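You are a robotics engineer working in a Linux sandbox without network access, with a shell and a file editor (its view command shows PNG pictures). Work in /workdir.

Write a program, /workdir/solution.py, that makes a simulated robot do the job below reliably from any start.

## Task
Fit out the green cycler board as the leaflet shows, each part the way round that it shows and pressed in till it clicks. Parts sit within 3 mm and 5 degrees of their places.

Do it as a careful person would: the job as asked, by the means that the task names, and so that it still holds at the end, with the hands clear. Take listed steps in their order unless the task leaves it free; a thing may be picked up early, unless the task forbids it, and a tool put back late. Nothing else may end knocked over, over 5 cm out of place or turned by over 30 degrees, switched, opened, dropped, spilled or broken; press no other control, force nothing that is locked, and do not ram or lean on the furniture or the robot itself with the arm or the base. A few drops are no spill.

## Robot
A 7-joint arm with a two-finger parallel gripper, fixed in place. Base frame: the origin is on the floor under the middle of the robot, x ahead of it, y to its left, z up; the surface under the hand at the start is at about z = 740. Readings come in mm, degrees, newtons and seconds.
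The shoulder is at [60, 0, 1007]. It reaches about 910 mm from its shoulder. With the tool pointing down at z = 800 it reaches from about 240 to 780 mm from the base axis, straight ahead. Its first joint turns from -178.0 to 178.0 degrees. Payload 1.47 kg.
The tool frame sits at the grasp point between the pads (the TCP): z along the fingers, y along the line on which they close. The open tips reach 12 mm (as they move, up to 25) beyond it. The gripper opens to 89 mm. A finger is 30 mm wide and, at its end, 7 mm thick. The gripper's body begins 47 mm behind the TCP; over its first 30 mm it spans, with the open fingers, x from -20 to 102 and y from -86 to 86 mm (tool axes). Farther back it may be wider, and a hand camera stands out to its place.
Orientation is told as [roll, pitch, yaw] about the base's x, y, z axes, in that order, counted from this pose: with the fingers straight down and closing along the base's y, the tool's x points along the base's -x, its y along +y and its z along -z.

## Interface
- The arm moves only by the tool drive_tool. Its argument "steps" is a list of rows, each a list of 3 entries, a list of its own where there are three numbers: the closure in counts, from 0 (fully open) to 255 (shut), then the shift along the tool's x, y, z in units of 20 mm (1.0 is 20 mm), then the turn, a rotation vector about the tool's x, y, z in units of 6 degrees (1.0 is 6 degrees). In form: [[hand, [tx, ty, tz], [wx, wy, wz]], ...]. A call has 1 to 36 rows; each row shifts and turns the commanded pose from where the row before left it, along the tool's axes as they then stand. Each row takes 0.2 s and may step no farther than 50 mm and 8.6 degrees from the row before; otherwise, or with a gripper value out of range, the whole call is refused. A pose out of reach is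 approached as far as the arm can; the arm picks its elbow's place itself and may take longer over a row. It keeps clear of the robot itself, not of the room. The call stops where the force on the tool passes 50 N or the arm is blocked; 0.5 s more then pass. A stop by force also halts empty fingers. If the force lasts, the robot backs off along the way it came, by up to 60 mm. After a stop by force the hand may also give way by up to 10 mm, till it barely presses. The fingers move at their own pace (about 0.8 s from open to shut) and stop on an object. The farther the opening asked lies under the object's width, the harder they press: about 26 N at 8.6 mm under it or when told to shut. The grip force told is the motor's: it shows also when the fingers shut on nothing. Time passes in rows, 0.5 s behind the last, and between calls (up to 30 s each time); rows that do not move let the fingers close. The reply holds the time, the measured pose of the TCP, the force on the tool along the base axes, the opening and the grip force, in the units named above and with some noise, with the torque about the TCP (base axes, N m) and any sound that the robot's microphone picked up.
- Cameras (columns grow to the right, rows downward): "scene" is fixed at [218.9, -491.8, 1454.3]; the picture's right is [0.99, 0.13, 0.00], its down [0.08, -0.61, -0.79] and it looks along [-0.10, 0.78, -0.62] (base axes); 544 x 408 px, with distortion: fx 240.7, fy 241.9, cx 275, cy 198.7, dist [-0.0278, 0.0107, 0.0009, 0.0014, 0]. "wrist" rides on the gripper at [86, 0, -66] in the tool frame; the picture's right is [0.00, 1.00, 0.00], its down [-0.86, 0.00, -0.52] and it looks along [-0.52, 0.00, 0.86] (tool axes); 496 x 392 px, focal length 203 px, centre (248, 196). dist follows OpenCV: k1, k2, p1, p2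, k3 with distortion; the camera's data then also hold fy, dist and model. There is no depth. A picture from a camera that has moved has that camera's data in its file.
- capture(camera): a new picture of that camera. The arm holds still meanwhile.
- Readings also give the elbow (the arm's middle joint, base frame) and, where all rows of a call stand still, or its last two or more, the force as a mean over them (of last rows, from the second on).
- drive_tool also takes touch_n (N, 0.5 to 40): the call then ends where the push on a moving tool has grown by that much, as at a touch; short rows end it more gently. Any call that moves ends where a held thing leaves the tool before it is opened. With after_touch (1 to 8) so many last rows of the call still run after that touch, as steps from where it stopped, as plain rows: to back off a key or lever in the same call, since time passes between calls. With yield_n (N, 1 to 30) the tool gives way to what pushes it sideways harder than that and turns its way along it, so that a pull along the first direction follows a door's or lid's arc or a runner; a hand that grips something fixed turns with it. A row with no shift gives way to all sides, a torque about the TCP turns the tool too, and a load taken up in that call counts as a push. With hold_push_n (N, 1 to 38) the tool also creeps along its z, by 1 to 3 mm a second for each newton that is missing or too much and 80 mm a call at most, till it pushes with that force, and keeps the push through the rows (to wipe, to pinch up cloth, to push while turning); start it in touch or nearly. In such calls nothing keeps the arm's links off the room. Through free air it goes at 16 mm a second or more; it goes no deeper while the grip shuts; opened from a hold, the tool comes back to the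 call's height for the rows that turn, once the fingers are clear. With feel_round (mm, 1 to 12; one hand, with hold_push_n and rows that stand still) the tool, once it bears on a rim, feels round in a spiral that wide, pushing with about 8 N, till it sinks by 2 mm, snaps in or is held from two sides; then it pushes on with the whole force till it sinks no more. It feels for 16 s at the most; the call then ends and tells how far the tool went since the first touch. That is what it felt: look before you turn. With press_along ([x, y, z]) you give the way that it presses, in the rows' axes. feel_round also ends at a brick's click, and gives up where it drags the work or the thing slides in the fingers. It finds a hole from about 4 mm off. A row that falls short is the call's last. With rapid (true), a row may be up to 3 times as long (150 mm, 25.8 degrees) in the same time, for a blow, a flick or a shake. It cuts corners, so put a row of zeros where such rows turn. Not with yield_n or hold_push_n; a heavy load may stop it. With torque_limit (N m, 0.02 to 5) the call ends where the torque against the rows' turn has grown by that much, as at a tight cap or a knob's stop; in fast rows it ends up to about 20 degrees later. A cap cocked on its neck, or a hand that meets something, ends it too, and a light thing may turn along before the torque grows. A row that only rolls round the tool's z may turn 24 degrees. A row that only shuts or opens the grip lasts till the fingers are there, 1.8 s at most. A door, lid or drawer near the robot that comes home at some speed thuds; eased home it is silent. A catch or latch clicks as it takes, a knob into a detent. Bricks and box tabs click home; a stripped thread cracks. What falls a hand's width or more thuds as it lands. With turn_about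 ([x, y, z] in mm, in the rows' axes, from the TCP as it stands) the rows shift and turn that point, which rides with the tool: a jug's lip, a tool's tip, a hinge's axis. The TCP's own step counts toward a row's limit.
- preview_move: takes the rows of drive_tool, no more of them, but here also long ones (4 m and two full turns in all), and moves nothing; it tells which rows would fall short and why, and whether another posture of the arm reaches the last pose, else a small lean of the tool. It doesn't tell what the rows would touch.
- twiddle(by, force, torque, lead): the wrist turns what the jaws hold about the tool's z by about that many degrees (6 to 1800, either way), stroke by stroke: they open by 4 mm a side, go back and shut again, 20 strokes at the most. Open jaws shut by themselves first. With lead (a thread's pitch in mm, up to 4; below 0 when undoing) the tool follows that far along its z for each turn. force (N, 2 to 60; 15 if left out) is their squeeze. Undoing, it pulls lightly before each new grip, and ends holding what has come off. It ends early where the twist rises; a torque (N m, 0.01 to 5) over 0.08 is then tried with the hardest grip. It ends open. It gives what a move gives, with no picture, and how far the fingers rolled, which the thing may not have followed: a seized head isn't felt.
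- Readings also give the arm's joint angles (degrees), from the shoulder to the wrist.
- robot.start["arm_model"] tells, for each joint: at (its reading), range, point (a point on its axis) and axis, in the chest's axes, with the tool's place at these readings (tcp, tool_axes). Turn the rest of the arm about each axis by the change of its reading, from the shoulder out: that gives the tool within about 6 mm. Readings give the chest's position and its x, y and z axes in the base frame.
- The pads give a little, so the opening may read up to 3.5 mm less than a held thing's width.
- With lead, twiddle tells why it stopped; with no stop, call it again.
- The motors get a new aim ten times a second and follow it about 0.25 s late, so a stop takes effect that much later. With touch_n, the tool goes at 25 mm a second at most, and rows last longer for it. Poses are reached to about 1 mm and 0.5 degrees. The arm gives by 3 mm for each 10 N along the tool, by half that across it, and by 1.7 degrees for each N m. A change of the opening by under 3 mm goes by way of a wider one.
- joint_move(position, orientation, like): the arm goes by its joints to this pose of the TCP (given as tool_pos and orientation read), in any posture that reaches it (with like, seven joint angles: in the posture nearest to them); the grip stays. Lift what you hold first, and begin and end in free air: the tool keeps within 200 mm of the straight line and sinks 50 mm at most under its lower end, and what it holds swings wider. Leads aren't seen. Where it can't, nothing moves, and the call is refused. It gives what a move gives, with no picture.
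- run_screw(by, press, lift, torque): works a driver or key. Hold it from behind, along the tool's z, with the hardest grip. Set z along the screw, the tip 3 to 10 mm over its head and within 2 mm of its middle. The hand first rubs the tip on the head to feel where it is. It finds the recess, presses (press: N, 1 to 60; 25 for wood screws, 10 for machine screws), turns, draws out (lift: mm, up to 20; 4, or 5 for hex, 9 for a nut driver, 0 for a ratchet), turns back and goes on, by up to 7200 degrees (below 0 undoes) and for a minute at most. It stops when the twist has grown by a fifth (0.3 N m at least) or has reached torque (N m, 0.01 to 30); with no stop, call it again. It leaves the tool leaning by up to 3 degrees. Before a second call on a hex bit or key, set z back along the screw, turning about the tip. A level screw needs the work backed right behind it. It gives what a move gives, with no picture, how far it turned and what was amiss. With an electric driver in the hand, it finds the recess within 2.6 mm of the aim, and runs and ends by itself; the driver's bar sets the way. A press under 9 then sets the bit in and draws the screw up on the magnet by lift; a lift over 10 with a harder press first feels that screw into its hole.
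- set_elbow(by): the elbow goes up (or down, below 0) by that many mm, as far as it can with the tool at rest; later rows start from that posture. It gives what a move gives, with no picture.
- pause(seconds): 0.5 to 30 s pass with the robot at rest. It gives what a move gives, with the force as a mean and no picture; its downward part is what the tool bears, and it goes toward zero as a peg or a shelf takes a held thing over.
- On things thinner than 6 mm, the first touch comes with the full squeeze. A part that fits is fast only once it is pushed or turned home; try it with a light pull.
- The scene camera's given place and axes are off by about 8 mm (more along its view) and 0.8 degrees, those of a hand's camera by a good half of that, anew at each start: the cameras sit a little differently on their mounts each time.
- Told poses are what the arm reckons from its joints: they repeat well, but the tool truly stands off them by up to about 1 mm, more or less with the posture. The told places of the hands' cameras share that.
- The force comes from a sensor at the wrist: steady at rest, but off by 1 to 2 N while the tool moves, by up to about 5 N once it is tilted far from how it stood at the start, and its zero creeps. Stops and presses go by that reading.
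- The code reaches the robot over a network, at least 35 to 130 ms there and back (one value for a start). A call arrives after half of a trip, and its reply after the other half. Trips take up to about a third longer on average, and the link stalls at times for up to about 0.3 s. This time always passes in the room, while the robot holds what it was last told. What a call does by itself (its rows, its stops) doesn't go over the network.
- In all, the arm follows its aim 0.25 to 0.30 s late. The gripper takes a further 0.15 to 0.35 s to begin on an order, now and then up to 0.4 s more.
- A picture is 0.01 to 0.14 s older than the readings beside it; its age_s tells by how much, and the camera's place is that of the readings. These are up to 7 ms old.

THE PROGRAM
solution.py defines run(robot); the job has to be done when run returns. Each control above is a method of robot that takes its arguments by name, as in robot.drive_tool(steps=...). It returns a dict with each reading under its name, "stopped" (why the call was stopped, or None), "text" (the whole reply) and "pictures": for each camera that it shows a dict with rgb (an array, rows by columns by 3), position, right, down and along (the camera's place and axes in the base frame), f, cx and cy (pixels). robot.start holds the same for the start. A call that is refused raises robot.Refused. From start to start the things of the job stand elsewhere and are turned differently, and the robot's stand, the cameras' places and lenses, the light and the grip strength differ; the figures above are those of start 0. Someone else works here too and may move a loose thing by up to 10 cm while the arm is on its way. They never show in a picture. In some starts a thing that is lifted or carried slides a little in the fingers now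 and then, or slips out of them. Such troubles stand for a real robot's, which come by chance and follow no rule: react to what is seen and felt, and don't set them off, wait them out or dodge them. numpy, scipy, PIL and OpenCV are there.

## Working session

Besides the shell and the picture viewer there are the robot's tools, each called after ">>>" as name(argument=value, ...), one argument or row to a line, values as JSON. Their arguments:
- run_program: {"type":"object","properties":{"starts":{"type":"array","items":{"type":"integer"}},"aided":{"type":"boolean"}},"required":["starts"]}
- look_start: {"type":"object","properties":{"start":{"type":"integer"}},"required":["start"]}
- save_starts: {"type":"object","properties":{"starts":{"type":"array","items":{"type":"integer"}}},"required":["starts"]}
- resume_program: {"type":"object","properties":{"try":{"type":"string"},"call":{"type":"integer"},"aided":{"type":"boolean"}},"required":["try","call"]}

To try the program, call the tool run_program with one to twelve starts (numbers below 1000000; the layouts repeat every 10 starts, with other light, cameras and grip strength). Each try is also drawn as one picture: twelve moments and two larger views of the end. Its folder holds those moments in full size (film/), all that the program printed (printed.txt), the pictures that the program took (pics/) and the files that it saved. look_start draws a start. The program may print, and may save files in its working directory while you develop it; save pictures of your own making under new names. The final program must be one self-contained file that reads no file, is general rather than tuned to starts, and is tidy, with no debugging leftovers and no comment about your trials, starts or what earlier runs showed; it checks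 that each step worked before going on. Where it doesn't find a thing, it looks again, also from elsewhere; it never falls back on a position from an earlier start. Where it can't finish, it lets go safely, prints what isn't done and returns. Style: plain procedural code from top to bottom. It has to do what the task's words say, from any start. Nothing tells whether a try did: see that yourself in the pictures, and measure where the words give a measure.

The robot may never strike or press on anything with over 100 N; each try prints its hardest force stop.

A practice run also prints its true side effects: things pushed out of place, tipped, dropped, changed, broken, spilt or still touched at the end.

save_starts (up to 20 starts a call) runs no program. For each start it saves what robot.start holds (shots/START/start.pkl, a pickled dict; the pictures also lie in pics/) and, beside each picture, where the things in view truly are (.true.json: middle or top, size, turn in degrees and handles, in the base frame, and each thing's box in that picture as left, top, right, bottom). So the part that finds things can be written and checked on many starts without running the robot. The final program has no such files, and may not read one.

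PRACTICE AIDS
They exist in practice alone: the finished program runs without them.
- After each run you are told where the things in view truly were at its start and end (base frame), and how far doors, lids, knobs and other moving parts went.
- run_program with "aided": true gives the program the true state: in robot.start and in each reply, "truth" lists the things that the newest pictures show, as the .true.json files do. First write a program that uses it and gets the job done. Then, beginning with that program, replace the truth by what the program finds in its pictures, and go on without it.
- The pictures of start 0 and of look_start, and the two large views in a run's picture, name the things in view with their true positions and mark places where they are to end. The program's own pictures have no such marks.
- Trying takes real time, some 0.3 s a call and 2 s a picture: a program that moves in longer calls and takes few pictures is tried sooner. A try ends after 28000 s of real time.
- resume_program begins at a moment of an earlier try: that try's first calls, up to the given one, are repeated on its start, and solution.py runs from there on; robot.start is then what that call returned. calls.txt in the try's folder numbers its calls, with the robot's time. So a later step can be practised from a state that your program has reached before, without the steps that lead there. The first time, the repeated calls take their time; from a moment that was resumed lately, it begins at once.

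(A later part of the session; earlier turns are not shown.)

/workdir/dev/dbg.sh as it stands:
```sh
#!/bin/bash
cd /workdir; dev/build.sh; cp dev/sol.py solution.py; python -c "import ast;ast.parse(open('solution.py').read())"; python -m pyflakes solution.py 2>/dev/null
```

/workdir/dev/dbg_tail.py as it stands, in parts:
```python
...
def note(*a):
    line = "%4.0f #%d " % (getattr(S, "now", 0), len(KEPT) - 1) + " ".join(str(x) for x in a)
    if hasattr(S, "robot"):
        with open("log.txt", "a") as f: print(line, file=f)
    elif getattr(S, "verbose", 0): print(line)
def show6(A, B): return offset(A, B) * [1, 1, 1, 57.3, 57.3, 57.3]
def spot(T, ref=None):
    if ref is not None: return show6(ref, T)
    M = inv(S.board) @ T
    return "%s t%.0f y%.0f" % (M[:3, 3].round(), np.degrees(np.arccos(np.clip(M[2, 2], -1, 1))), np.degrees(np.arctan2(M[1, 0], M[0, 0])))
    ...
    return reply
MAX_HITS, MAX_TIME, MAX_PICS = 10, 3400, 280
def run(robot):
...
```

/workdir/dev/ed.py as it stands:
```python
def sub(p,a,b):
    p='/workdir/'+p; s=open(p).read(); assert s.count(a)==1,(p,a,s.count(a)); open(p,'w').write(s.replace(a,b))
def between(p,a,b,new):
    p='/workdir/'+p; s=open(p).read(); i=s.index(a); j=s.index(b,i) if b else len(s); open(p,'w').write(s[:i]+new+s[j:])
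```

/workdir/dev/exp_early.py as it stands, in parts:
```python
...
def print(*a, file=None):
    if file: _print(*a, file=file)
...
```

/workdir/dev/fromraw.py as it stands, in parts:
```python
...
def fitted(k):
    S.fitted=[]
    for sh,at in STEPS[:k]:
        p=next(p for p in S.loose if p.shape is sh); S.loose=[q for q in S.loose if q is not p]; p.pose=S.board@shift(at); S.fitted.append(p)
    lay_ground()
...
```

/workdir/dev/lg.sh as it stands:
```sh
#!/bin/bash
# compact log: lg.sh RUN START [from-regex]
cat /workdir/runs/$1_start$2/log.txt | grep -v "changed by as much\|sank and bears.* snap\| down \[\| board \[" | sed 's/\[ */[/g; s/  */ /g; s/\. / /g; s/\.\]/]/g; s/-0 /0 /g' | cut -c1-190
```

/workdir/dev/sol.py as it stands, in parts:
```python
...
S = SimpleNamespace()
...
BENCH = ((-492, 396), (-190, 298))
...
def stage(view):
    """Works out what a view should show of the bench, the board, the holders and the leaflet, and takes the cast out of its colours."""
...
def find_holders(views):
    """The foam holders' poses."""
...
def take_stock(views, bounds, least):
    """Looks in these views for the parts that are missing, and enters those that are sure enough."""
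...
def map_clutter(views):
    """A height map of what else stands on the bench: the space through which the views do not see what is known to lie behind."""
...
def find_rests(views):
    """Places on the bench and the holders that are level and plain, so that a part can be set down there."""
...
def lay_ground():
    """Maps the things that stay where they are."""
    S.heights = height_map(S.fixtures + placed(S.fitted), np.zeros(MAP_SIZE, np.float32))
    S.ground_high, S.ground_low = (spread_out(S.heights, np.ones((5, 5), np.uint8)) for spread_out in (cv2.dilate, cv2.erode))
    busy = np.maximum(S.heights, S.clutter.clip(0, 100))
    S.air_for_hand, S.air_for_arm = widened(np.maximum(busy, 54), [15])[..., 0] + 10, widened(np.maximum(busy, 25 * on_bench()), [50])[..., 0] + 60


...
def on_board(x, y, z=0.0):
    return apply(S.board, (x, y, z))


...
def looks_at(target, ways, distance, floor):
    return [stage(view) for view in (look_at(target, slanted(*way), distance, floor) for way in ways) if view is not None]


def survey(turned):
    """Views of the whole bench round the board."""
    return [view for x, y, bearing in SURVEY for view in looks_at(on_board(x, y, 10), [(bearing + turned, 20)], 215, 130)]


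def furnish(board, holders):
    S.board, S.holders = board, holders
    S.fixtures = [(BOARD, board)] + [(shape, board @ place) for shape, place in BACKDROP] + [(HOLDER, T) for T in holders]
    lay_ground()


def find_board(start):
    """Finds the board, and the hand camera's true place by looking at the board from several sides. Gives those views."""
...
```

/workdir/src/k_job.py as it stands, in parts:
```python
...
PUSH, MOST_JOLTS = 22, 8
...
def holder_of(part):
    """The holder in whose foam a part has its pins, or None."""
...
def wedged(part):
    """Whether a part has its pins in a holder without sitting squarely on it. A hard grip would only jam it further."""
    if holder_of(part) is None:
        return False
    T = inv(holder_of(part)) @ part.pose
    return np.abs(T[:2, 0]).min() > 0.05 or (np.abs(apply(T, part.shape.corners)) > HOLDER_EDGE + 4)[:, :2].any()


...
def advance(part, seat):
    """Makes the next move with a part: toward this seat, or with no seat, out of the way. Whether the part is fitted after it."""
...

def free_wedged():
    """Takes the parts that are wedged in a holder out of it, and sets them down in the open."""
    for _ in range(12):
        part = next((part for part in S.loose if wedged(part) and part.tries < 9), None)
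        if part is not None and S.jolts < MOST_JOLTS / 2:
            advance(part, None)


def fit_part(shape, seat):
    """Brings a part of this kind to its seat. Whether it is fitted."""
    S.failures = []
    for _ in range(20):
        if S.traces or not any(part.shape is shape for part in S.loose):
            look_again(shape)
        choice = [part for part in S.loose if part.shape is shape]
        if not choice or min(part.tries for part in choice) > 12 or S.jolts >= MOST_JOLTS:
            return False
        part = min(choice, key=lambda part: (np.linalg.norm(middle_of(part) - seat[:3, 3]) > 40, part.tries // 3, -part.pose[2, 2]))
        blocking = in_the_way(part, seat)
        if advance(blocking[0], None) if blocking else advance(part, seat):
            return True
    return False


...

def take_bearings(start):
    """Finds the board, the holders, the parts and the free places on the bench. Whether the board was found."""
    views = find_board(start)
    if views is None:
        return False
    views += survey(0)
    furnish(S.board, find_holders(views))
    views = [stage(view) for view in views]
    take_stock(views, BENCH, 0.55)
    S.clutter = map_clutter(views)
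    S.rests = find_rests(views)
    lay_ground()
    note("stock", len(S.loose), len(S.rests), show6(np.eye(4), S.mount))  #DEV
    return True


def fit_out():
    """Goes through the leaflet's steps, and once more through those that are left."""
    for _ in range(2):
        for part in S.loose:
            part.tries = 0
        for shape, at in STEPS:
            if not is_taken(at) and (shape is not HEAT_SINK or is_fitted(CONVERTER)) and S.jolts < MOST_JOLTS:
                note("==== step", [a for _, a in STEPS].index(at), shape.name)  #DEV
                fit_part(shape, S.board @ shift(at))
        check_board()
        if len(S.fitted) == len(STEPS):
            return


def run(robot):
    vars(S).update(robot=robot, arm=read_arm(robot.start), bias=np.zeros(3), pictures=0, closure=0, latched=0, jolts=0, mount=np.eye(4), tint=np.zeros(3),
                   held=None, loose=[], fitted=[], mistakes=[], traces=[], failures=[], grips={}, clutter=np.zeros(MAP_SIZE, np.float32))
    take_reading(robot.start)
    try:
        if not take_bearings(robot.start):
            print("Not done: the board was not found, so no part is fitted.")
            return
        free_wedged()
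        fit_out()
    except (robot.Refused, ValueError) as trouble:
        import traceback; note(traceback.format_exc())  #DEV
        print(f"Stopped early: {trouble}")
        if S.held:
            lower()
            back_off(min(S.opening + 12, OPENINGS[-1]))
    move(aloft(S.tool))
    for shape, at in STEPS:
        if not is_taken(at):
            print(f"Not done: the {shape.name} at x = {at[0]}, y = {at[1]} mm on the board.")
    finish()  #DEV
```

```bash
cd /workdir; for s in 1 11 71 81 91; do echo == $s; grep -vE "refit|track|in hand|way|stopped in row .*(changed|sank)|touch|felt" runs/069_start$s/log.txt | cut -c1-130; done
```

```text
== 1
 118 #20 stock 17 29 [-0.9  4.  -0.4  0.1 -0.   0.3]
 118 #20 plan converter 4.9 rest [328.  79.  17.] t0 y-86 tilt 10.0 10.0 [46. 46.] carry 0.7 press 1.4
 156 #21 rattle
 192 #22    truth [('conver', [797.0, 113.0, 758.0], -129.0, 23)]
 218 #25 plan converter 5.3 rest [326. 102.  15.] t23 y-84 tilt 7.0 30.0 [46. 46.] carry 0.8 press 4.9
 247 #27 set down [-0.6 -0.4 -0.8] [ 0.6 -0.2 -0.1]
 252 #28 ==== step converter
 252 #28 plan converter 1.1 seat [229. -32.  21.] t1 y-0 tilt 1.0 0.0 [46. 46.] carry 0.6 press 1.1
 289 #31 standing [-0.  -0.1 -0.3  0. ] c0.94 e0.86
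 289 #31 result True
 291 #31 end; cpu 37 fitted 1
== 11
 122 #20 stock 17 28 [-3.9  2.1 -1.2 -0.4 -0.3  0.2]
 122 #20 plan converter 4.7 rest [329.  79.  17.] t2 y-86 tilt 2.0 0.0 [46. 46.] carry 0.6 press 1.1
 159 #21 rattle
 195 #22    truth [('conver', [800.0, 118.0, 758.0], -132.0, 23)]
 222 #25 plan converter 5.5 rest [326. 108.  15.] t23 y-87 tilt 17.0 40.0 [46. 46.] carry 0.7 press 1.5
 250 #27 set down [ 0.2 -0.6  0.2] [-0.4  0.1 -2.4]
 255 #28 ==== step converter
 255 #28 plan converter 1.1 seat [227. -32.  21.] t0 y-120 tilt 0.0 0.0 [46. 46.] carry 0.6 press 1.1
 296 #31 standing [-0.1 -0.   0.  -0. ] c0.94 e0.92
 296 #31 result True
 298 #31 end; cpu 38 fitted 1
== 71
 119 #20 stock 17 29 [ 2.4  0.3  3.6 -0.2 -0.2  0.3]
 158 #22 plan converter 4.8 rest [327.  80.  17.] t0 y-86 tilt 10.0 10.0 [46. 46.] carry 0.7 press 1.4
 174 #23 rattle
 210 #24    truth [('conver', [774.0, 89.0, 760.0], -131.0, 0)]
 237 #27 plan converter 4.8 rest [327.  71.  17.] t1 y-86 tilt 10.0 10.0 [46. 46.] carry 0.7 press 1.4
 247 #28 rattle
 310 #32 plan converter 4.8 rest [327.  71.  17.] t1 y-86 tilt 10.0 10.0 [46. 46.] carry 0.7 press 1.4
 330 #33 lifted [ 0. -0.  0.] 36.0 [ 0.9 -1.  -3.6] 0.29
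 336 #33 hang [-0.2  0.   0.4] 0.0
 345 #34    truth [('conver', [773.0, 89.0, 760.0], -133.0, 0)]
 372 #37 pry [327.  62.  35.] t180 y-178
 384 #37 pinch 20 80.4 [-0.5  0.1  4.4  0.9 -0.  -0.2] [-6.2 -0.3 15.1]
 389 #37 pinch 10 70.5 [-1.2  1.4  0.7  0.9 -0.2 -0.1] [-1.4 -0.5 13.4]
 395 #37 pinch 4 64.5 [-1.1  3.5  0.   0.2 -0.1 -0.4] [-1.5  0.6 16.8]
 400 #37 ==== step converter
 408 #38    truth [('conver', [770.0, 86.0, 760.0], -133.0, 0)]
 436 #41 plan converter 1.1 seat [326.  66.  17.] t0 y-88 tilt 0.0 0.0 [46. 46.] carry 0.6 press 1.1
 457 #42    > stopped in row 11: the held thing left the tool None [-0.2 -0.2  0. ] 0.0
 467 #43    truth [('conver', [770.0, 88.0, 760.0], -133.0, 0)]
 494 #46 plan converter 1.1 seat [325.  68.  17.] t0 y-88 tilt 0.0 0.0 [46. 46.] carry 0.6 press 1.1
 500 #47 lost red knob [340. -50.  17.] t1 y122
 512 #47    > stopped in row 11: the held thing left the tool None [-0.1 -0.3  0.2] 0.0
 522 #48    truth [('conver', [771.0, 89.0, 760.0], -133.0, 0)]
 532 #50 lost white knob [332. -87.  17.] t1 y97
 564 #54 plan converter 1.3 seat [324.  69.  17.] t0 y-88 tilt 0.0 0.0 [68. 68.] carry 0.7 press 1.3
 585 #55    > stopped in row 8: the held thing left the tool None [ 0.  -0.4  0.6] 11.7
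 594 #56    truth [('conver', [775.0, 93.0, 760.0], -132.0, 0)]
 621 #59 pry [325.  67.  35.] t180 y-177
 633 #59 pinch 20 80.7 [-0.1 -0.8  4.6  1.1 -0.4  0.1] [-5.5 -1.  14.4]
 638 #59 pinch 10 69.9 [-1.5  1.2  0.3  0.3 -0.3 -0.1] [-1.1  0.  13.8]
 643 #59 pinch 4 65.7 [-0.8  1.8  0.7  0.6 -0.3 -0.2] [-2.8 -0.4 15.8]
 657 #60    truth [('conver', [772.0, 91.0, 760.0], -133.0, 0)]
 684 #63 plan converter 1.9 seat [325.  71.  17.] t1 y-87 tilt 10.0 10.0 [68. 68.] carry 0.8 press 1.7
 690 #64 lost terminal block [377.  22.   9.] t1 y-126
 703 #64 lifted [ 0. -0.  0.] 57.9 [-0.2 -1.7 -3. ] 0.42
 709 #64 hang [0.  0.2 0.6] 0.0
 716 #65    truth [('conver', [773.0, 88.0, 760.0], -135.0, 0)]
 727 #67 lost white knob [ 299. -124.   17.] t0 y26
 727 #67 lost red knob [ 311. -109.   17.] t2 y92
 742 #69 pry [327.  62.  35.] t180 y-180
 753 #69 pinch 20 80.4 [ 0.2 -0.4  3.9  0.7 -0.3  0.2] [-6.  -0.8 14.8]
 758 #69 pinch 10 69.9 [-0.5  0.9  0.6  0.6 -0.3 -0. ] [-1.6 -0.5 14.8]
 763 #69 pinch 4 65.1 [-0.2  2.1 -0.1 -0.  -0.3 -0.2] [-2.9  0.5 13.8]
 776 #70    truth [('conver', [769.0, 86.0, 761.0], -135.0, 1)]
 803 #73 plan converter 2.8 seat [325.  66.  18.] t0 y-89 tilt 20.0 20.0 [46. 46.] carry 1.1 press 2.3
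 820 #74 lifted [ 0. -0.  0.] 36.0 [ 0.3 -1.3 -3.7] 0.30
 825 #74 hang [ 0.2 -1.5 -3. ] 36.3
 840 #75    truth [('conver', [767.0, 88.0, 763.0], -139.0, 1)]
 868 #78 pry [323.  58.  35.] t180 y176
 880 #78 pinch 20 80.4 [-0.3  0.5  3.8  0.7 -0.1  0.2] [-5.8 -0.6 14.5]
 885 #78 pinch 10 70.5 [-1.9  0.8  0.5  0.5 -0.2  0.2] [-2.4 -1.6 15.3]
 890 #78 pinch 4 64.5 [-1.7  2.  -1.  -0.2 -0.3  0.1] [-2.1 -0.8 15.6]
 903 #79    truth [('conver', [762.0, 89.0, 762.0], -138.0, 1)]
 912 #80    truth [('conver', [759.0, 91.0, 762.0], -137.0, 1)]
 923 #81    truth [('conver', [757.0, 92.0, 762.0], -137.0, 1)]
 931 #82 plan converter 2.8 seat [315.  62.  18.] t2 y-92 tilt 20.0 20.0 [46. 46.] carry 1.1 press 2.3
 955 #83 lifted [ 0. -0.  0.] 36.0 [ 0.3 -0.4 -4.3] 0.21
 961 #83 hang [ 0.6 -1.5 -2.9] 36.3
 982 #84    truth [('conver', [755.0, 94.0, 762.0], -141.0, 1)]
1010 #87 pry [309.  54.  35.] t180 y174
1021 #87 pinch 20 80.4 [-0.2  0.8  3.8  0.4 -0.1  0.1] [-5.3 -0.5 15.1]
1026 #87 pinch 10 70.5 [-2.2  1.4  1.   0.3 -0.2  0.1] [-3.  -2.4 15.6]
1031 #87 pinch 4 63.9 [ 0.   3.2 -1.4 -0.1 -0.1 -0.1] [ 0.   1.5 12.7]
1044 #88    truth [('conver', [753.0, 91.0, 760.0], -143.0, 0)]
1072 #91 plan converter 2.9 seat [311.  58.  17.] t0 y-98 tilt 20.0 20.0 [68. 68.] carry 1.2 press 2.4
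1119 #94 standing [-0. -0. -0.  0.] c0.88 e0.90
1119 #94 result True
1120 #94 end; cpu 90 fitted 1
== 81
 123 #20 stock 17 30 [ 4.1  2.9  4.3 -0.  -0.3 -0.3]
 182 #24 plan converter 4.9 rest [328.  79.  17.] t1 y-86 tilt 11.0 10.0 [46. 46.] carry 0.7 press 1.4
 198 #25 rattle
 234 #26    truth [('conver', [780.0, 94.0, 760.0], -131.0, 0)]
 261 #29 plan converter 4.8 rest [328.  78.  17.] t0 y-86 tilt 10.0 10.0 [46. 46.] carry 0.7 press 1.4
 272 #30 rattle
 308 #31    truth [('conver', [779.0, 95.0, 760.0], -131.0, 0)]
 336 #34 plan converter 4.9 rest [327.  78.  17.] t1 y-86 tilt 10.0 10.0 [46. 46.] carry 0.7 press 1.4
 370 #36 set down [-0.2 -0.6 -0. ] [-0.5  0.3  0.9]
 375 #37 ==== step converter
 375 #37 plan converter 1.1 seat [227. -33.  22.] t0 y60 tilt 0.0 0.0 [46. 46.] carry 0.6 press 1.1
 377 #38 lost white knob [332. -88.  17.] t2 y-63
 377 #38 lost red knob [340. -52.  17.] t2 y95
 411 #40 standing [ 0.1 -0.2  0.8 -0. ] c0.95 e0.88
 411 #40 result True
 413 #40 end; cpu 48 fitted 1
== 91
 123 #20 stock 17 25 [-2.9 -0.7  2.8  0.4 -0.1 -0.1]
 123 #20 plan converter 4.8 rest [328.  78.  17.] t0 y-86 tilt 10.0 10.0 [46. 46.] carry 0.7 press 1.4
 165 #21 rattle
 202 #22    truth [('conver', [787.0, 103.0, 762.0], -130.0, 14)]
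 228 #25 plan converter 5.1 rest [327.  88.  19.] t14 y-85 tilt 6.0 20.0 [46. 46.] carry 0.9 press 4.5
 255 #26    > the held thing left the tool None [-0.2  0.  -0.3] 0.0
 259 #26 lost converter [228. -33.  83.] t0 y-120
 259 #26 ==== step converter
 276 #29 lost red knob [340. -51.  17.] t2 y-175
 276 #29 lost white knob [331. -88.  17.] t1 y-142
 276 #29 plan converter 1.1 seat [274.  17.  24.] t1 y-110 tilt 1.0 0.0 [46. 46.] carry 0.6 press 1.1
 318 #32 standing [-0.1 -0.3  0.   0. ] c0.92 e0.88
 318 #32 result True
 320 #32 end; cpu 42 fitted 1
```

```bash
cd /workdir; cat dev/exp_pinch.py; cat runs/055_start*/exp.txt | cut -c1-200 | head -40; cat dev/ex.sh
```

```text
def now(robot):
    r=robot.capture(camera="wrist"); e=[e for e in r.get("truth") or [] if "conv" in e["name"]][0]
    d=(np.array(e["centre"])-(781,95,760))@B
    return shift(e["centre"][0],e["centre"][1],757)@turn("z",e["yaw"]), "%d/%d z%d y%d t%d"%(*d.round(),e["yaw"]+131,e["tilt"]), e
def wide(P,x,z,a,w): 
    return max([P@shift(x,0,z)@pose(FINGERS_DOWN)@turn("y",s*a)@shift(0,0,-fingertip(w)) for s in (1,-1)],key=lambda T:T[:2,2]@T[:2,3])
def long(P,x,z,w,a=0):
    return max([P@shift(x,0,z)@turn("z",s)@pose(FINGERS_DOWN)@turn("y",b)@shift(0,0,-fingertip(w)) for b in (a,-a) for s in (90,-90)],key=lambda T:T[:2,2]@T[:2,3]-0.1*T[:2,0]@T[:2,3])
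def run2(robot):
    global T0
    setup_exp(robot); n=which(); print("EXP",n)
    P=shift(781,95,757)@turn("z",-131); out=[]
    T0=wide(P,0,3,10,36); approach(T0,46)
    def look(tag):
        nonlocal P
        P,s,e=now(robot); out.append(tag+s); return e
    def to(T):
        if angle_between(T,S.tool)>30:
            go(shift(0,0,30)@S.tool,10); G=shift(0,0,55)@T; q,ok=postures(G[None]); swing(G,q[0]); C[0]=G
        go(shift(0,0,30)@T,10)
    def up(T,w): set_opening(w); C[0]=S.tool; go(shift(0,0,35)@T,10)
    def lift():
        T=wide(P,0,3,10,36); aim_opening(48); to(T); drive(still(3)); f0,t0=S.force,S.torque; go(T); set_opening(0); free=True
        for h in (16,28):
            if free: move(shift(0,0,h)@T,stride=4); drive(still(6)); free=S.opening>33 and f0[2]-S.force[2]<2.2 and np.linalg.norm(S.torque-t0)<0.2
        if S.opening>33: move(shift(0,0,1)@T,stride=4)
        up(T,48); look("FREE " if free else "lift "); return free
    if n!=4: lift(); lift()
    w0,w1,push,slide=[(80,68,25,0),(80,60,25,0),(72,58,12,0),(80,70,25,5),(80,66,20,0)][n]; print(w0,w1,push,slide)
    for k in range(3):
        T=long(P,w0/2-31,0,w0); aim_opening(w0); to(T); go(shift(0,0,3)@T); T0=T; go(shift(0,0,-4)@T,2,touch_n=4)
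        drive(still(8),hold_push_n=push); rest("pressed")
        aim_opening(w1); drive(still(10),hold_push_n=push); rest("pinched")
        if slide: C[0]=S.tool; move(shift(slide*P[:3,0])@S.tool,stride=0.5,hold_push_n=push); rest("slid")
        rest("3s",3); look("pinch ")
        move(shift(0,0,4)@T); up(T,w0); e=look("")
        if e["tilt"]>8 or lift(): break
    print(" | ".join(out))
def run(robot):
    try: run2(robot)
    except SystemExit: pass
  23 #-1    > stopped in row 5: the held thing left the tool None [-0.2 -0.4 -0.6] 24.8
  24 #-1    > stopped in row 1: the held thing left the tool None [ 0.1 -0.2 -0.3] 0.0
  34 #-1    > stopped in row 4: F changed by as much as was asked None [-0.3 -0.4  0.5] 77.5
  75 #-1    > stopped in row 4: F changed by as much as was asked None [-0.8 -0.3  2.2] 78.0
  20 #-1    > stopped in row 2: the held thing left the tool None [ 0.2 -0.3  0. ] 27.6
  30 #-1    > stopped in row 6: F changed by as much as was asked None [-0.1 -0.1  0.6] 77.5
  22 #-1    > stopped in row 6: the held thing left the tool None [0.6 0.  0.4] 23.2
  23 #-1    > stopped in row 1: the held thing left the tool None [-0.1 -0.4  0.1] 0.0
  33 #-1    > stopped in row 5: F changed by as much as was asked None [ 0.2 -0.2  0.6] 77.6
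  64 #-1    > stopped in row 2: the held thing left the tool None [-0.4 -0.4  0.2] 6.8
  74 #-1    > stopped in row 6: F changed by as much as was asked None [-0.8 -0.5  1.3] 78.4
  21 #-1    > stopped in row 2: the held thing left the tool None [-0.5  0.5 -0.2] 10.0
  31 #-1    > stopped in row 4: F changed by as much as was asked None [ 0.  -0.2  1. ] 77.5
  41 #-1    > stopped in row 5: the held thing left the tool None [-1.1  1.2  3. ] 60.8
  24 #-1    > stopped in row 4: the held thing left the tool None [0.3 0.  0.2] 24.8
  33 #-1    > stopped in row 3: F changed by as much as was asked None [-0.5 -0.2  1.1] 78.0
  75 #-1    > stopped in row 3: F changed by as much as was asked None [-0.8  0.4  2.3] 77.6
 117 #-1    > stopped in row 4: F changed by as much as was asked None [0.  0.3 2. ] 78.0
 158 #-1    > stopped in row 4: F changed by as much as was asked None [-0.9  0.1  2. ] 78.0
#!/bin/bash
for d in /workdir/runs/$1*; do echo "## $d"; sed -E "s/\.0\b//g; s/\[ */[/g; s/  */ /g; s/'(conve|red k|white|modul)', //g; s/[(),']//g" $d/exp.txt | paste -sd'\n' | sed ':a;N;$!ba;s/\n truth/ |/g' | cut -c1-${2:-170}; done
```

```bash
cd /workdir; sed -n 30,124p src/f_colours.py
```

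```text
    counts = np.bincount(colour_cells((263 * lit.clip(0, 1) ** (1 / 2.4) - 8).clip(0)), minlength=np.prod(CELLS)).reshape(CELLS) / 30000
    return sum(share * ndimage.gaussian_filter(counts, (0.6, wide * stray, wide * stray)) for share, wide in ((0.85, 0.9), (0.15, 2))).ravel()


LIKELY = np.float32([paint_table(*paint) for paint in PAINTS.values()] + [np.zeros(np.prod(CELLS))])
# The heat sink's metal looks different where it mirrors shade, the lamps or the foam.
LIKELY[PAINT_NUMBER["navy"]] += sum(paint_table(*look) for look in ((10, 16, 54, 2.5), (84, 98, 176, 1), (48, 40, 76, 1.2)))
ANY_PAINT, ANY_COLOUR = LIKELY.sum(0), np.float32(2e-5)
LIKELY[PAINT_NUMBER["floor"]] = np.mean([LIKELY[PAINT_NUMBER[paint]] for paint in ("floor", "steel", "black", "bench")], 0)


def cast(origin, rays, piece):
    """How far along each ray a piece is met, in the piece's own frame; very far where it is missed."""
    scale = 1 / np.where(np.abs(rays) < 1e-6, np.float32(1e-6), rays)
    middle, reach = np.float32(piece.mid - origin) * scale, np.float32(piece.half) * np.abs(scale)
    enter, leave = middle - reach, middle + reach
    if piece.kind == "round":
        a, start = (rays[..., :2] ** 2).sum(-1) + 1e-9, (origin - piece.mid)[..., :2]
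        closest = -(rays[..., :2] * start).sum(-1) / a
        inside = closest ** 2 + (piece.half[0] ** 2 - (start ** 2).sum(-1)) / a
        enter[..., 0], leave[..., 0] = closest - np.sqrt(inside.clip(0)), np.where(inside > 0, closest + np.sqrt(inside.clip(0)), -1e6)
    enter = np.maximum(np.maximum(enter[..., 0], enter[..., 1]), enter[..., 2])
    leave = np.minimum(np.minimum(leave[..., 0], leave[..., 1]), leave[..., 2])
    return np.where((enter < leave) & (enter > 0), enter, np.float32(1e6))


def window(view, points, border):
    """The rows and columns of a picture that hold these points, which are given in the camera's axes."""
    pixel, depth = project(view, points)
    size = view.rgb.shape[1::-1]
    if depth.min() < 1:
        return (slice(0, None if depth.max() > 10 else 0),) * 2
    low, high = np.clip(pixel.min(0) - border, 0, size).astype(int), np.clip(pixel.max(0) + border + 1, 0, size).astype(int)
    return slice(low[1], high[1]), slice(low[0], high[0])


def draw(view, things, painted):
    """Enters things in a view's pictures of depth and of the paint that is to be expected."""
    for shape, T in things:
        M = inv(view.cam) @ T
        for piece in shape.solids:
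            part = window(view, apply(M, corners_of(piece.mid, piece.half)), 3)
            if view.rays[part].size:
                depth = cast(inv(M)[:3, 3], view.rays[part] @ np.float32(M[:3, :3]), piece)
                known = painted and piece.paint is not None
                depth = depth if known else cv2.erode(depth, np.ones((3, 3), np.uint8))
                front = depth < view.depth[part]
                view.depth[part][front], view.expected[part][front] = depth[front], PAINT_NUMBER[piece.paint] if known else BLANK


@functools.lru_cache(2)
def rays_of(rows, columns, f, cx, cy):
    return np.float32(np.dstack([*np.meshgrid(np.arange(columns) - cx, np.arange(rows) - cy), np.full((rows, columns), f)]) / f)


def stage(view):
    """Works out what a view should show of the bench, the board, the holders and the leaflet, and takes the cast out of its colours."""
    view.cam, view.rays = view.told @ S.mount, rays_of(*view.rgb.shape[:2], view.f, *view.centre)
    to_board = inv(S.board) @ view.cam
    rays = view.rays @ to_board[:3, :3].T
    hand, bench = hand_depths(view), np.float32(to_board[2, 3] / np.maximum(-rays[..., 2], 1e-3))
    x, y = np.moveaxis(to_board[:2, 3] + rays[..., :2] * bench[..., None], -1, 0)
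    within = (x > BENCH[0][0] - 300) & (x < BENCH[0][1]) & (y > BENCH[1][0]) & (y < BENCH[1][1])
    view.depth = np.minimum(hand, bench)
    view.expected = np.where(hand < bench, BLANK, np.where(within, PAINT_NUMBER["bench"], PAINT_NUMBER["floor"])).astype(np.uint8)
    draw(view, S.fixtures, True)
    smooth = cv2.GaussianBlur(view.rgb.astype(np.float32), (0, 0), 0.6)
    light, expected = np.log(smooth[::3, ::3] + 8), view.expected[::3, ::3]
    errors = np.vstack([np.log(np.add(PAINTS[paint][:3], 8)) - light[expected == PAINT_NUMBER[paint]] for paint in ("bench", "foam")])
    for stray in (0.15, 0.08, 0.05):
        fitting = errors[np.ptp(errors - S.tint, axis=1) < stray]
        S.tint = np.median(fitting, 0) if len(fitting) > 300 else S.tint
    colours = (smooth + 8) * np.float32(np.exp(S.tint)) - 8
    view.cells, view.light = np.int32(colour_cells(colours)), np.log(colours + 8).mean(2)
    return view


def cut(view, middle, reach, others):
    """The piece of a staged view round a place (or all of it), with the other parts blanked out; None if it does not show that place."""
    part = (slice(0, None),) * 2 if middle is None else window(view, apply(inv(view.cam), corners_of(middle, np.full(3, reach))), 8)
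    if min(view.rgb[part].shape[:2]) < 12:
        return None
    piece = SimpleNamespace(**vars(view))
    for name in ("rgb", "rays", "depth", "expected", "cells", "light"):
        setattr(piece, name, getattr(view, name)[part].copy())
    piece.centre, piece.slopes = view.centre - (part[1].start, part[0].start), slopes_of(piece.rgb)
    draw(piece, others, False)
    return piece


def evidence(view, paint):
    """For each pixel, from -1 to 1, how much better this paint explains it than what is expected there or any other paint."""
    own = LIKELY[PAINT_NUMBER[paint]][view.cells]
    odds = (own + ANY_COLOUR / 8) / (LIKELY[view.expected, view.cells] + 0.02 * (ANY_PAINT[view.cells] - own) + ANY_COLOUR)
    return np.where(view.expected == BLANK, 0, (np.log(odds) / 2).clip(-1, 1)).astype(np.float32)
```

```bash
cd /workdir; python - <<'E'
import sys; sys.path.insert(0,'dev')
from ed import *
between('src/k_job.py','def free_wedged():','def fit_part(shape, seat):','''def free_wedged():
    """Takes the parts that are wedged in a holder out of it, and sets them down in the open. Whether there were any."""
    stuck = [part for part in S.loose if wedged(part)]
    for part in stuck:
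        while any(other is part for other in S.loose) and holder_of(part) is not None and part.tries < 9 and S.jolts < MOST_JOLTS / 2:
            advance(part, None)
    return bool(stuck)


''')
between('src/k_job.py','def take_bearings(start):','def fit_out():','''def take_in_bench(views):
    """Finds the holders, the parts and the free places on the bench, from these views of the board and a survey."""
    S.loose, S.traces, S.mistakes = [], [], []
    furnish(S.board, [])
    views = [stage(view) for view in views] + survey(0)
    furnish(S.board, find_holders(views))
    views = [stage(view) for view in views]
    take_stock(views, BENCH, 0.55)
    S.clutter = map_clutter(views)
    S.rests = find_rests(views)
    lay_ground()
    note("stock", len(S.loose), len(S.rests), show6(np.eye(4), S.mount), [spot(T) for T in S.holders])  #DEV


''')
sub('src/k_job.py','''        if not take_bearings(robot.start):
            print("Not done: the board was not found, so no part is fitted.")
            return
        free_wedged()
''','''        views = find_board(robot.start)
        if views is None:
            print("Not done: the board was not found, so no part is fitted.")
            return
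        take_in_bench(views)
        if free_wedged():
            take_in_bench(looks_at(on_board(0, 0, 22), [(0, 25), (180, 25), (90, 10)], 200, 110))
''')
E
grep -n take_bearings -r dev src | head; sed -i 's/MAX_HITS, MAX_TIME, MAX_PICS = 10, 3400, 280/MAX_HITS, MAX_TIME, MAX_PICS = 10, 4200, 340/' dev/dbg_tail.py; dev/dbg.sh
```

```text
dev/sol.py:2174:def take_bearings(start):
dev/sol.py:2209:        if not take_bearings(robot.start):
```

>>> run_program(
  starts=[101,103,95,96,97],
)

```text
start 101: the program ran to its end; ended at 2595 s after 1661 calls; force stops 0; side effects: none; picture: runs/070_start101/film.png
truly, at the start (base frame, mm): blue relay middle [334.0, 633.0, 758.0], turned 33.0 degrees; red fuse middle [397.0, 209.0, 744.0], turned -90.0 degrees; terminal block middle [775.0, 19.0, 753.0], turned -172.0 degrees; grey relay middle [145.0, 472.0, 758.0], turned -175.0 degrees; yellow fuse middle [377.0, 254.0, 748.0], turned -26.0 degrees; terminal block middle [369.0, 157.0, 753.0], turned -145.0 degrees; grey relay middle [325.0, 197.0, 758.0], turned 172.0 degrees; blue fuse middle [377.0, 395.0, 748.0], turned -168.0 degrees; terminal block middle [431.0, 139.0, 753.0], turned -72.0 degrees; blue relay middle [279.0, 271.0, 758.0], turned 164.0 degrees; green fuse middle [384.0, 544.0, 744.0], turned -112.0 degrees; terminal block middle [493.0, 94.0, 753.0], turned -147.0 degrees; converter module middle [781.0, 95.0, 760.0], turned -131.0 degrees; display module middle [508.0, 16.0, 750.0], turned -59.0 degrees; red knob middle [698.0, -6.0, 765.0], turned -10.0 degrees; white knob middle [665.0, -25.0, 765.0], turned -27.0 degrees
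truly, at the end (base frame, mm): blue relay middle [542.0, 285.0, 776.0], turned -45.0 degrees; red fuse middle [399.0, 353.0, 774.0], turned 135.0 degrees; terminal block middle [401.0, 285.0, 771.0], turned -45.0 degrees; grey relay middle [507.0, 320.0, 776.0], turned -45.0 degrees; yellow fuse middle [434.0, 318.0, 774.0], turned 135.0 degrees; terminal block middle [436.0, 250.0, 771.0], turned -45.0 degrees; grey relay middle [472.0, 355.0, 776.0], turned -45.0 degrees; blue fuse middle [469.0, 283.0, 774.0], turned 135.0 degrees; terminal block middle [472.0, 214.0, 771.0], turned -45.0 degrees; blue relay middle [436.0, 391.0, 776.0], turned -45.0 degrees; green fuse middle [505.0, 248.0, 774.0], turned -45.0 degrees; terminal block middle [366.0, 320.0, 771.0], turned -45.0 degrees; converter module middle [600.0, 230.0, 768.0], turned -45.0 degrees; display module middle [563.0, 192.0, 768.0], turned -45.0 degrees; red knob middle [512.0, 177.0, 772.0], turned 59.0 degrees; white knob middle [547.0, 141.0, 772.0], turned -119.0 degrees

start 103: the program ran to its end; ended at 1101 s after 756 calls; force stops 0; side effects: none; picture: runs/070_start103/film.png
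truly, at the start (base frame, mm): blue relay middle [375.0, 102.0, 758.0], turned 56.0 degrees; red fuse middle [491.0, 11.0, 744.0], turned 126.0 degrees; terminal block middle [812.0, -152.0, 753.0], turned -60.0 degrees; grey relay middle [455.0, 446.0, 758.0], turned -4.0 degrees; yellow fuse middle [324.0, 128.0, 744.0], turned 139.0 degrees; terminal block middle [531.0, -34.0, 753.0], turned -20.0 degrees; grey relay middle [221.0, 229.0, 758.0], turned 134.0 degrees; blue fuse middle [386.0, 206.0, 747.0], turned -24.0 degrees; terminal block middle [598.0, -133.0, 753.0], turned 30.0 degrees; blue relay middle [263.0, 190.0, 758.0], turned -151.0 degrees; green fuse middle [431.0, 56.0, 744.0], turned 109.0 degrees; terminal block middle [728.0, 40.0, 748.0], turned -127.0 degrees; converter module middle [769.0, 3.0, 760.0], turned -45.0 degrees; display module middle [916.0, 63.0, 750.0], turned 143.0 degrees; red knob middle [568.0, -73.0, 748.0], turned -167.0 degrees; white knob middle [631.0, -172.0, 748.0], turned 58.0 degrees
truly, at the end (base frame, mm): blue relay middle [507.0, 250.0, 776.0], turned -45.0 degrees; red fuse middle [470.0, 212.0, 774.0], turned 135.0 degrees; terminal block middle [507.0, 108.0, 771.0], turned -45.0 degrees; grey relay middle [542.0, 214.0, 776.0], turned -45.0 degrees; yellow fuse middle [505.0, 176.0, 774.0], turned 135.0 degrees; terminal block middle [436.0, 179.0, 771.0], turned -45.0 degrees; grey relay middle [578.0, 179.0, 776.0], turned -45.0 degrees; blue fuse middle [540.0, 141.0, 774.0], turned 135.0 degrees; terminal block middle [472.0, 144.0, 771.0], turned -45.0 degrees; blue relay middle [613.0, 144.0, 776.0], turned -45.0 degrees; green fuse middle [576.0, 106.0, 774.0], turned 135.0 degrees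; terminal block middle [542.0, 73.0, 771.0], turned -44.0 degrees; converter module middle [671.0, 88.0, 768.0], turned -45.0 degrees; display module middle [634.0, 51.0, 768.0], turned -45.0 degrees; red knob middle [583.0, 35.0, 772.0], turned -175.0 degrees; white knob middle [618.0, 0.0, 772.0], turned -32.0 degrees

start 95: the program ran to its end; ended at 1322 s after 820 calls; force stops 0; side effects: none; picture: runs/070_start95/film.png
truly, at the start (base frame, mm): blue relay middle [328.0, 582.0, 758.0], turned 107.0 degrees; red fuse middle [439.0, 599.0, 744.0], turned 153.0 degrees; terminal block middle [482.0, 106.0, 751.0], turned -133.0 degrees; grey relay middle [332.0, 246.0, 758.0], turned 126.0 degrees; yellow fuse middle [442.0, 518.0, 744.0], turned 81.0 degrees; terminal block middle [843.0, 6.0, 753.0], turned 29.0 degrees; grey relay middle [172.0, 414.0, 758.0], turned -1.0 degrees; blue fuse middle [180.0, 346.0, 744.0], turned -37.0 degrees; terminal block middle [758.0, -77.0, 753.0], turned -114.0 degrees; blue relay middle [319.0, 452.0, 766.0], turned 135.0 degrees; green fuse middle [507.0, 624.0, 744.0], turned 151.0 degrees; terminal block middle [644.0, -101.0, 753.0], turned 86.0 degrees; converter module middle [643.0, 91.0, 753.0], turned -139.0 degrees; display module middle [550.0, 58.0, 750.0], turned 132.0 degrees; red knob middle [694.0, 148.0, 748.0], turned 129.0 degrees; white knob middle [528.0, 7.0, 748.0], turned -159.0 degrees
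truly, at the end (base frame, mm): blue relay middle [472.0, 356.0, 776.0], turned -45.0 degrees; red fuse middle [434.0, 318.0, 774.0], turned 135.0 degrees; terminal block middle [507.0, 179.0, 771.0], turned -45.0 degrees; grey relay middle [542.0, 285.0, 776.0], turned -45.0 degrees; yellow fuse middle [470.0, 283.0, 774.0], turned 135.0 degrees; terminal block middle [472.0, 214.0, 771.0], turned -45.0 degrees; grey relay middle [507.0, 321.0, 776.0], turned -45.0 degrees; blue fuse middle [505.0, 247.0, 774.0], turned 135.0 degrees; terminal block middle [436.0, 250.0, 771.0], turned -45.0 degrees; blue relay middle [577.0, 250.0, 776.0], turned -45.0 degrees; green fuse middle [540.0, 212.0, 774.0], turned 135.0 degrees; terminal block middle [401.0, 285.0, 771.0], turned -45.0 degrees; converter module middle [636.0, 194.0, 768.0], turned -45.0 degrees; display module middle [598.0, 157.0, 768.0], turned -45.0 degrees; red knob middle [547.0, 141.0, 772.0], turned 70.0 degrees; white knob middle [583.0, 106.0, 772.0], turned -42.0 degrees

start 96: the program ran to its end; ended at 1139 s after 768 calls; force stops 0; side effects: none; picture: runs/070_start96/film.png
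truly, at the start (base frame, mm): blue relay middle [373.0, 524.0, 758.0], turned -137.0 degrees; red fuse middle [165.0, 308.0, 744.0], turned -67.0 degrees; terminal block middle [728.0, -177.0, 753.0], turned 47.0 degrees; grey relay middle [450.0, 490.0, 758.0], turned -34.0 degrees; yellow fuse middle [181.0, 363.0, 744.0], turned -111.0 degrees; terminal block middle [549.0, -28.0, 753.0], turned 34.0 degrees; grey relay middle [368.0, 145.0, 753.0], turned -161.0 degrees; blue fuse middle [245.0, 221.0, 744.0], turned 69.0 degrees; terminal block middle [465.0, 65.0, 753.0], turned -113.0 degrees; blue relay middle [324.0, 499.0, 758.0], turned 18.0 degrees; green fuse middle [332.0, 157.0, 744.0], turned 161.0 degrees; terminal block middle [717.0, 91.0, 753.0], turned -122.0 degrees; converter module middle [835.0, -52.0, 753.0], turned -133.0 degrees; display module middle [716.0, -40.0, 760.0], turned -45.0 degrees; red knob middle [875.0, -6.0, 748.0], turned 16.0 degrees; white knob middle [449.0, 12.0, 748.0], turned -39.0 degrees
truly, at the end (base frame, mm): blue relay middle [577.0, 179.0, 776.0], turned -45.0 degrees; red fuse middle [434.0, 248.0, 774.0], turned 135.0 degrees; terminal block middle [507.0, 108.0, 771.0], turned -45.0 degrees; grey relay middle [507.0, 250.0, 776.0], turned -45.0 degrees; yellow fuse middle [470.0, 212.0, 774.0], turned 135.0 degrees; terminal block middle [401.0, 214.0, 771.0], turned -45.0 degrees; grey relay middle [542.0, 214.0, 776.0], turned -44.0 degrees; blue fuse middle [505.0, 177.0, 774.0], turned -45.0 degrees; terminal block middle [436.0, 179.0, 771.0], turned -45.0 degrees; blue relay middle [472.0, 285.0, 776.0], turned -44.0 degrees; green fuse middle [540.0, 141.0, 774.0], turned 135.0 degrees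; terminal block middle [472.0, 144.0, 771.0], turned -45.0 degrees; converter module middle [636.0, 124.0, 768.0], turned -45.0 degrees; display module middle [598.0, 86.0, 769.0], turned -44.0 degrees; red knob middle [547.0, 71.0, 772.0], turned 160.0 degrees; white knob middle [583.0, 35.0, 772.0], turned 131.0 degrees

start 97: the program ran to its end; ended at 1598 s after 1081 calls; force stops 0; side effects: none; picture: runs/070_start97/film.png
truly, at the start (base frame, mm): blue relay middle [359.0, 387.0, 756.0], turned 44.0 degrees; red fuse middle [68.0, 385.0, 744.0], turned -43.0 degrees; terminal block middle [591.0, 113.0, 755.0], turned 134.0 degrees; grey relay middle [110.0, 354.0, 758.0], turned -42.0 degrees; yellow fuse middle [271.0, 215.0, 744.0], turned -33.0 degrees; terminal block middle [359.0, 152.0, 751.0], turned -94.0 degrees; grey relay middle [461.0, 608.0, 758.0], turned 143.0 degrees; blue fuse middle [310.0, 244.0, 747.0], turned 34.0 degrees; terminal block middle [757.0, 123.0, 753.0], turned -135.0 degrees; blue relay middle [128.0, 459.0, 758.0], turned 147.0 degrees; green fuse middle [137.0, 319.0, 744.0], turned 52.0 degrees; terminal block middle [462.0, -13.0, 753.0], turned 28.0 degrees; converter module middle [443.0, 64.0, 750.0], turned -21.0 degrees; display module middle [800.0, 148.0, 750.0], turned -26.0 degrees; red knob middle [528.0, -13.0, 765.0], turned -144.0 degrees; white knob middle [761.0, 49.0, 765.0], turned 160.0 degrees
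truly, at the end (base frame, mm): blue relay middle [507.0, 250.0, 776.0], turned -45.0 degrees; red fuse middle [364.0, 318.0, 774.0], turned 135.0 degrees; terminal block middle [401.0, 214.0, 771.0], turned -45.0 degrees; grey relay middle [436.0, 320.0, 776.0], turned -45.0 degrees; yellow fuse middle [399.0, 283.0, 774.0], turned 135.0 degrees; terminal block middle [436.0, 179.0, 771.0], turned -45.0 degrees; grey relay middle [472.0, 285.0, 776.0], turned -45.0 degrees; blue fuse middle [434.0, 247.0, 774.0], turned 135.0 degrees; terminal block middle [330.0, 285.0, 771.0], turned -45.0 degrees; blue relay middle [401.0, 356.0, 776.0], turned -45.0 degrees; green fuse middle [470.0, 212.0, 774.0], turned 135.0 degrees; terminal block middle [366.0, 250.0, 771.0], turned -45.0 degrees; converter module middle [565.0, 195.0, 768.0], turned -45.0 degrees; display module middle [527.0, 157.0, 768.0], turned -45.0 degrees; red knob middle [477.0, 141.0, 772.0], turned -112.0 degrees; white knob middle [512.0, 106.0, 772.0], turned 36.0 degrees
```

```bash
cd /workdir; cat dev/odd.sh; for s in 101 103 95 96 97; do tail -n1 runs/070_start$s/log.txt; cat runs/070_start$s/printed.txt; done; dev/odd.sh 070 "*" 25
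```

```text
#!/bin/bash
# the unusual lines of a run's logs
for d in /workdir/runs/$1_start${2:-*}; do s=${d##*start}; echo "## $s"; /workdir/dev/lg.sh $1 $s | grep -v " track \| refit \|in hand.*[0-9] *$\| touch \| felt \|standing\|====\| plan \|pushed\|shut\|None snap\|set down\| way \|refused\|lifted\|sank and\| stock 17" | cut -c1-130 | awk '/hang/{h++; if(h%5)next} {print}' | head -${3:-30}; done
2595 #214 end; cpu 232 fitted 17
1101 #91 end; cpu 115 fitted 17
1322 #93 end; cpu 112 fitted 17
1139 #93 end; cpu 114 fitted 17
1598 #131 end; cpu 141 fitted 17
## 101
 182 #23 rattle
 252 #27 rattle
 362 #34 pry [326 64 35] t180 y-177
 378 #34 pinch 20 80.0 [-0.7 -0.1 3.7 0.8 -0.1 -0.1] [-5.8 0 14.6]
 383 #34 pinch 10 69.9 [-0.8 1.2 0.2 0.6 -0.2 -0.1] [-2.1 -0.5 16.4]
 389 #34 pinch 4 65.9 [-1.1 2.1 0.7 0 -0.2 -0.1] [-1.4 -0.2 14.7]
 475 #41 pry [324 62 35] t180 y-177
 491 #41 pinch 20 80.8 [-0.8 0.1 3.9 0.9 -0.4 0.3] [-6.9 0.5 15.4]
 496 #41 pinch 10 69.5 [-1.9 1.8 0.3 0.6 -0.5 0.1] [-2 -0.8 14.5]
 501 #41 pinch 4 65.5 [-1.3 2.4 0.2 0.7 -0.6 -0.1] [1.5 4.3 14.4]
 550 #46 lost red knob [340 -51 17] t3 y-123
 619 #50 pry [323 54 35] t180 y-177
 630 #50 pinch 20 80.8 [0.4 0.8 3.6 0.8 -0.2 0.2] [-6.6 0.2 15.1]
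 636 #50 pinch 10 69.2 [-0.9 1.7 -0.3 0.5 -0.2 0.1] [-3.2 1.5 15 ]
 640 #50 pinch 4 65.2 [0.1 3.2 0.2 0.3 -0.3 -0.1] [-1.2 0.7 13.9]
 698 #55 > stopped in row 11: the held thing left the tool None [0 0.8 0 ] 19.2
1241 #102 in hand [0 -0.1 0 ] c-1.70 e0.19 [0.5 -0.1 4 ] c1.54 e0.59 [-2.2 -0.1 6.8] c1.58 e0.78 3.4 0 slid
1396 #113 lost terminal block [49 -137 8] t1 y-27
1622 #131 rattle
1684 #134 rattle
1769 #139 > stopped in row 11: the held thing left the tool None [1 0.5 0.1] 0.0
1797 #142 pry [328 58 35] t180 y-179
1812 #142 pinch 20 80.0 [0.2 1.4 3.3 0.5 -0.3 0.1] [-4.7 0.5 14.4]
1818 #142 pinch 10 69.5 [-1.6 1.7 0.2 0.3 -0.5 0 ] [-2.1 -0.1 14.7]
1822 #142 pinch 4 64.4 [0.2 3.9 -1.5 0 -0.3 -0.2] [-0.7 3.9 13.9]
## 103
1099 #91 checked 17 17
1101 #91 end; cpu 115 fitted 17
## 95
1321 #93 checked 17 17
1322 #93 end; cpu 112 fitted 17
## 96
 741 #61 in hand [0.1 0.2 0.1] c0.55 e0.22 [-1.2 0.2 4 ] c0.65 e0.64 [-3.8 -0.1 7 ] c0.61 e0.62 1.9 0 slid
 867 #71 in hand [0 -0.1 0 ] c0.30 e0.09 [1.4 -0.1 4 ] c0.49 e0.31 [-8 -0.4 14.6] c1.03 e0.57 4.0 0 slid
1137 #93 checked 17 17
1139 #93 end; cpu 114 fitted 17
## 97
 594 #52 in hand [0 0 -0] c1.34 e0.18 [0.3 0 4 ] c1.24 e0.31 [-4.6 0 3.7] c1.44 e0.39 3.1 0 slid
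 622 #53 in hand [0 0.2 0 ] c-0.54 e0.24 [1.5 0.1 4 ] c-0.12 e0.19 [14 -0.1 14.4] c0.23 e0.20 3.9 0 slid
1099 #88 > the held thing left the tool None [0.9 -0.7 0 ] 0.0
1104 #88 lost terminal block [-179 39 79] t66 y-81
1384 #111 in hand [-0.4 0 -0.4] c0.22 e0.56 [2.5 0 4 ] c0.55 e0.32 [-13.7 0.1 12.4] c2.40 e0.41 4.6 34 far
1597 #131 checked 17 17
1598 #131 end; cpu 141 fitted 17
```

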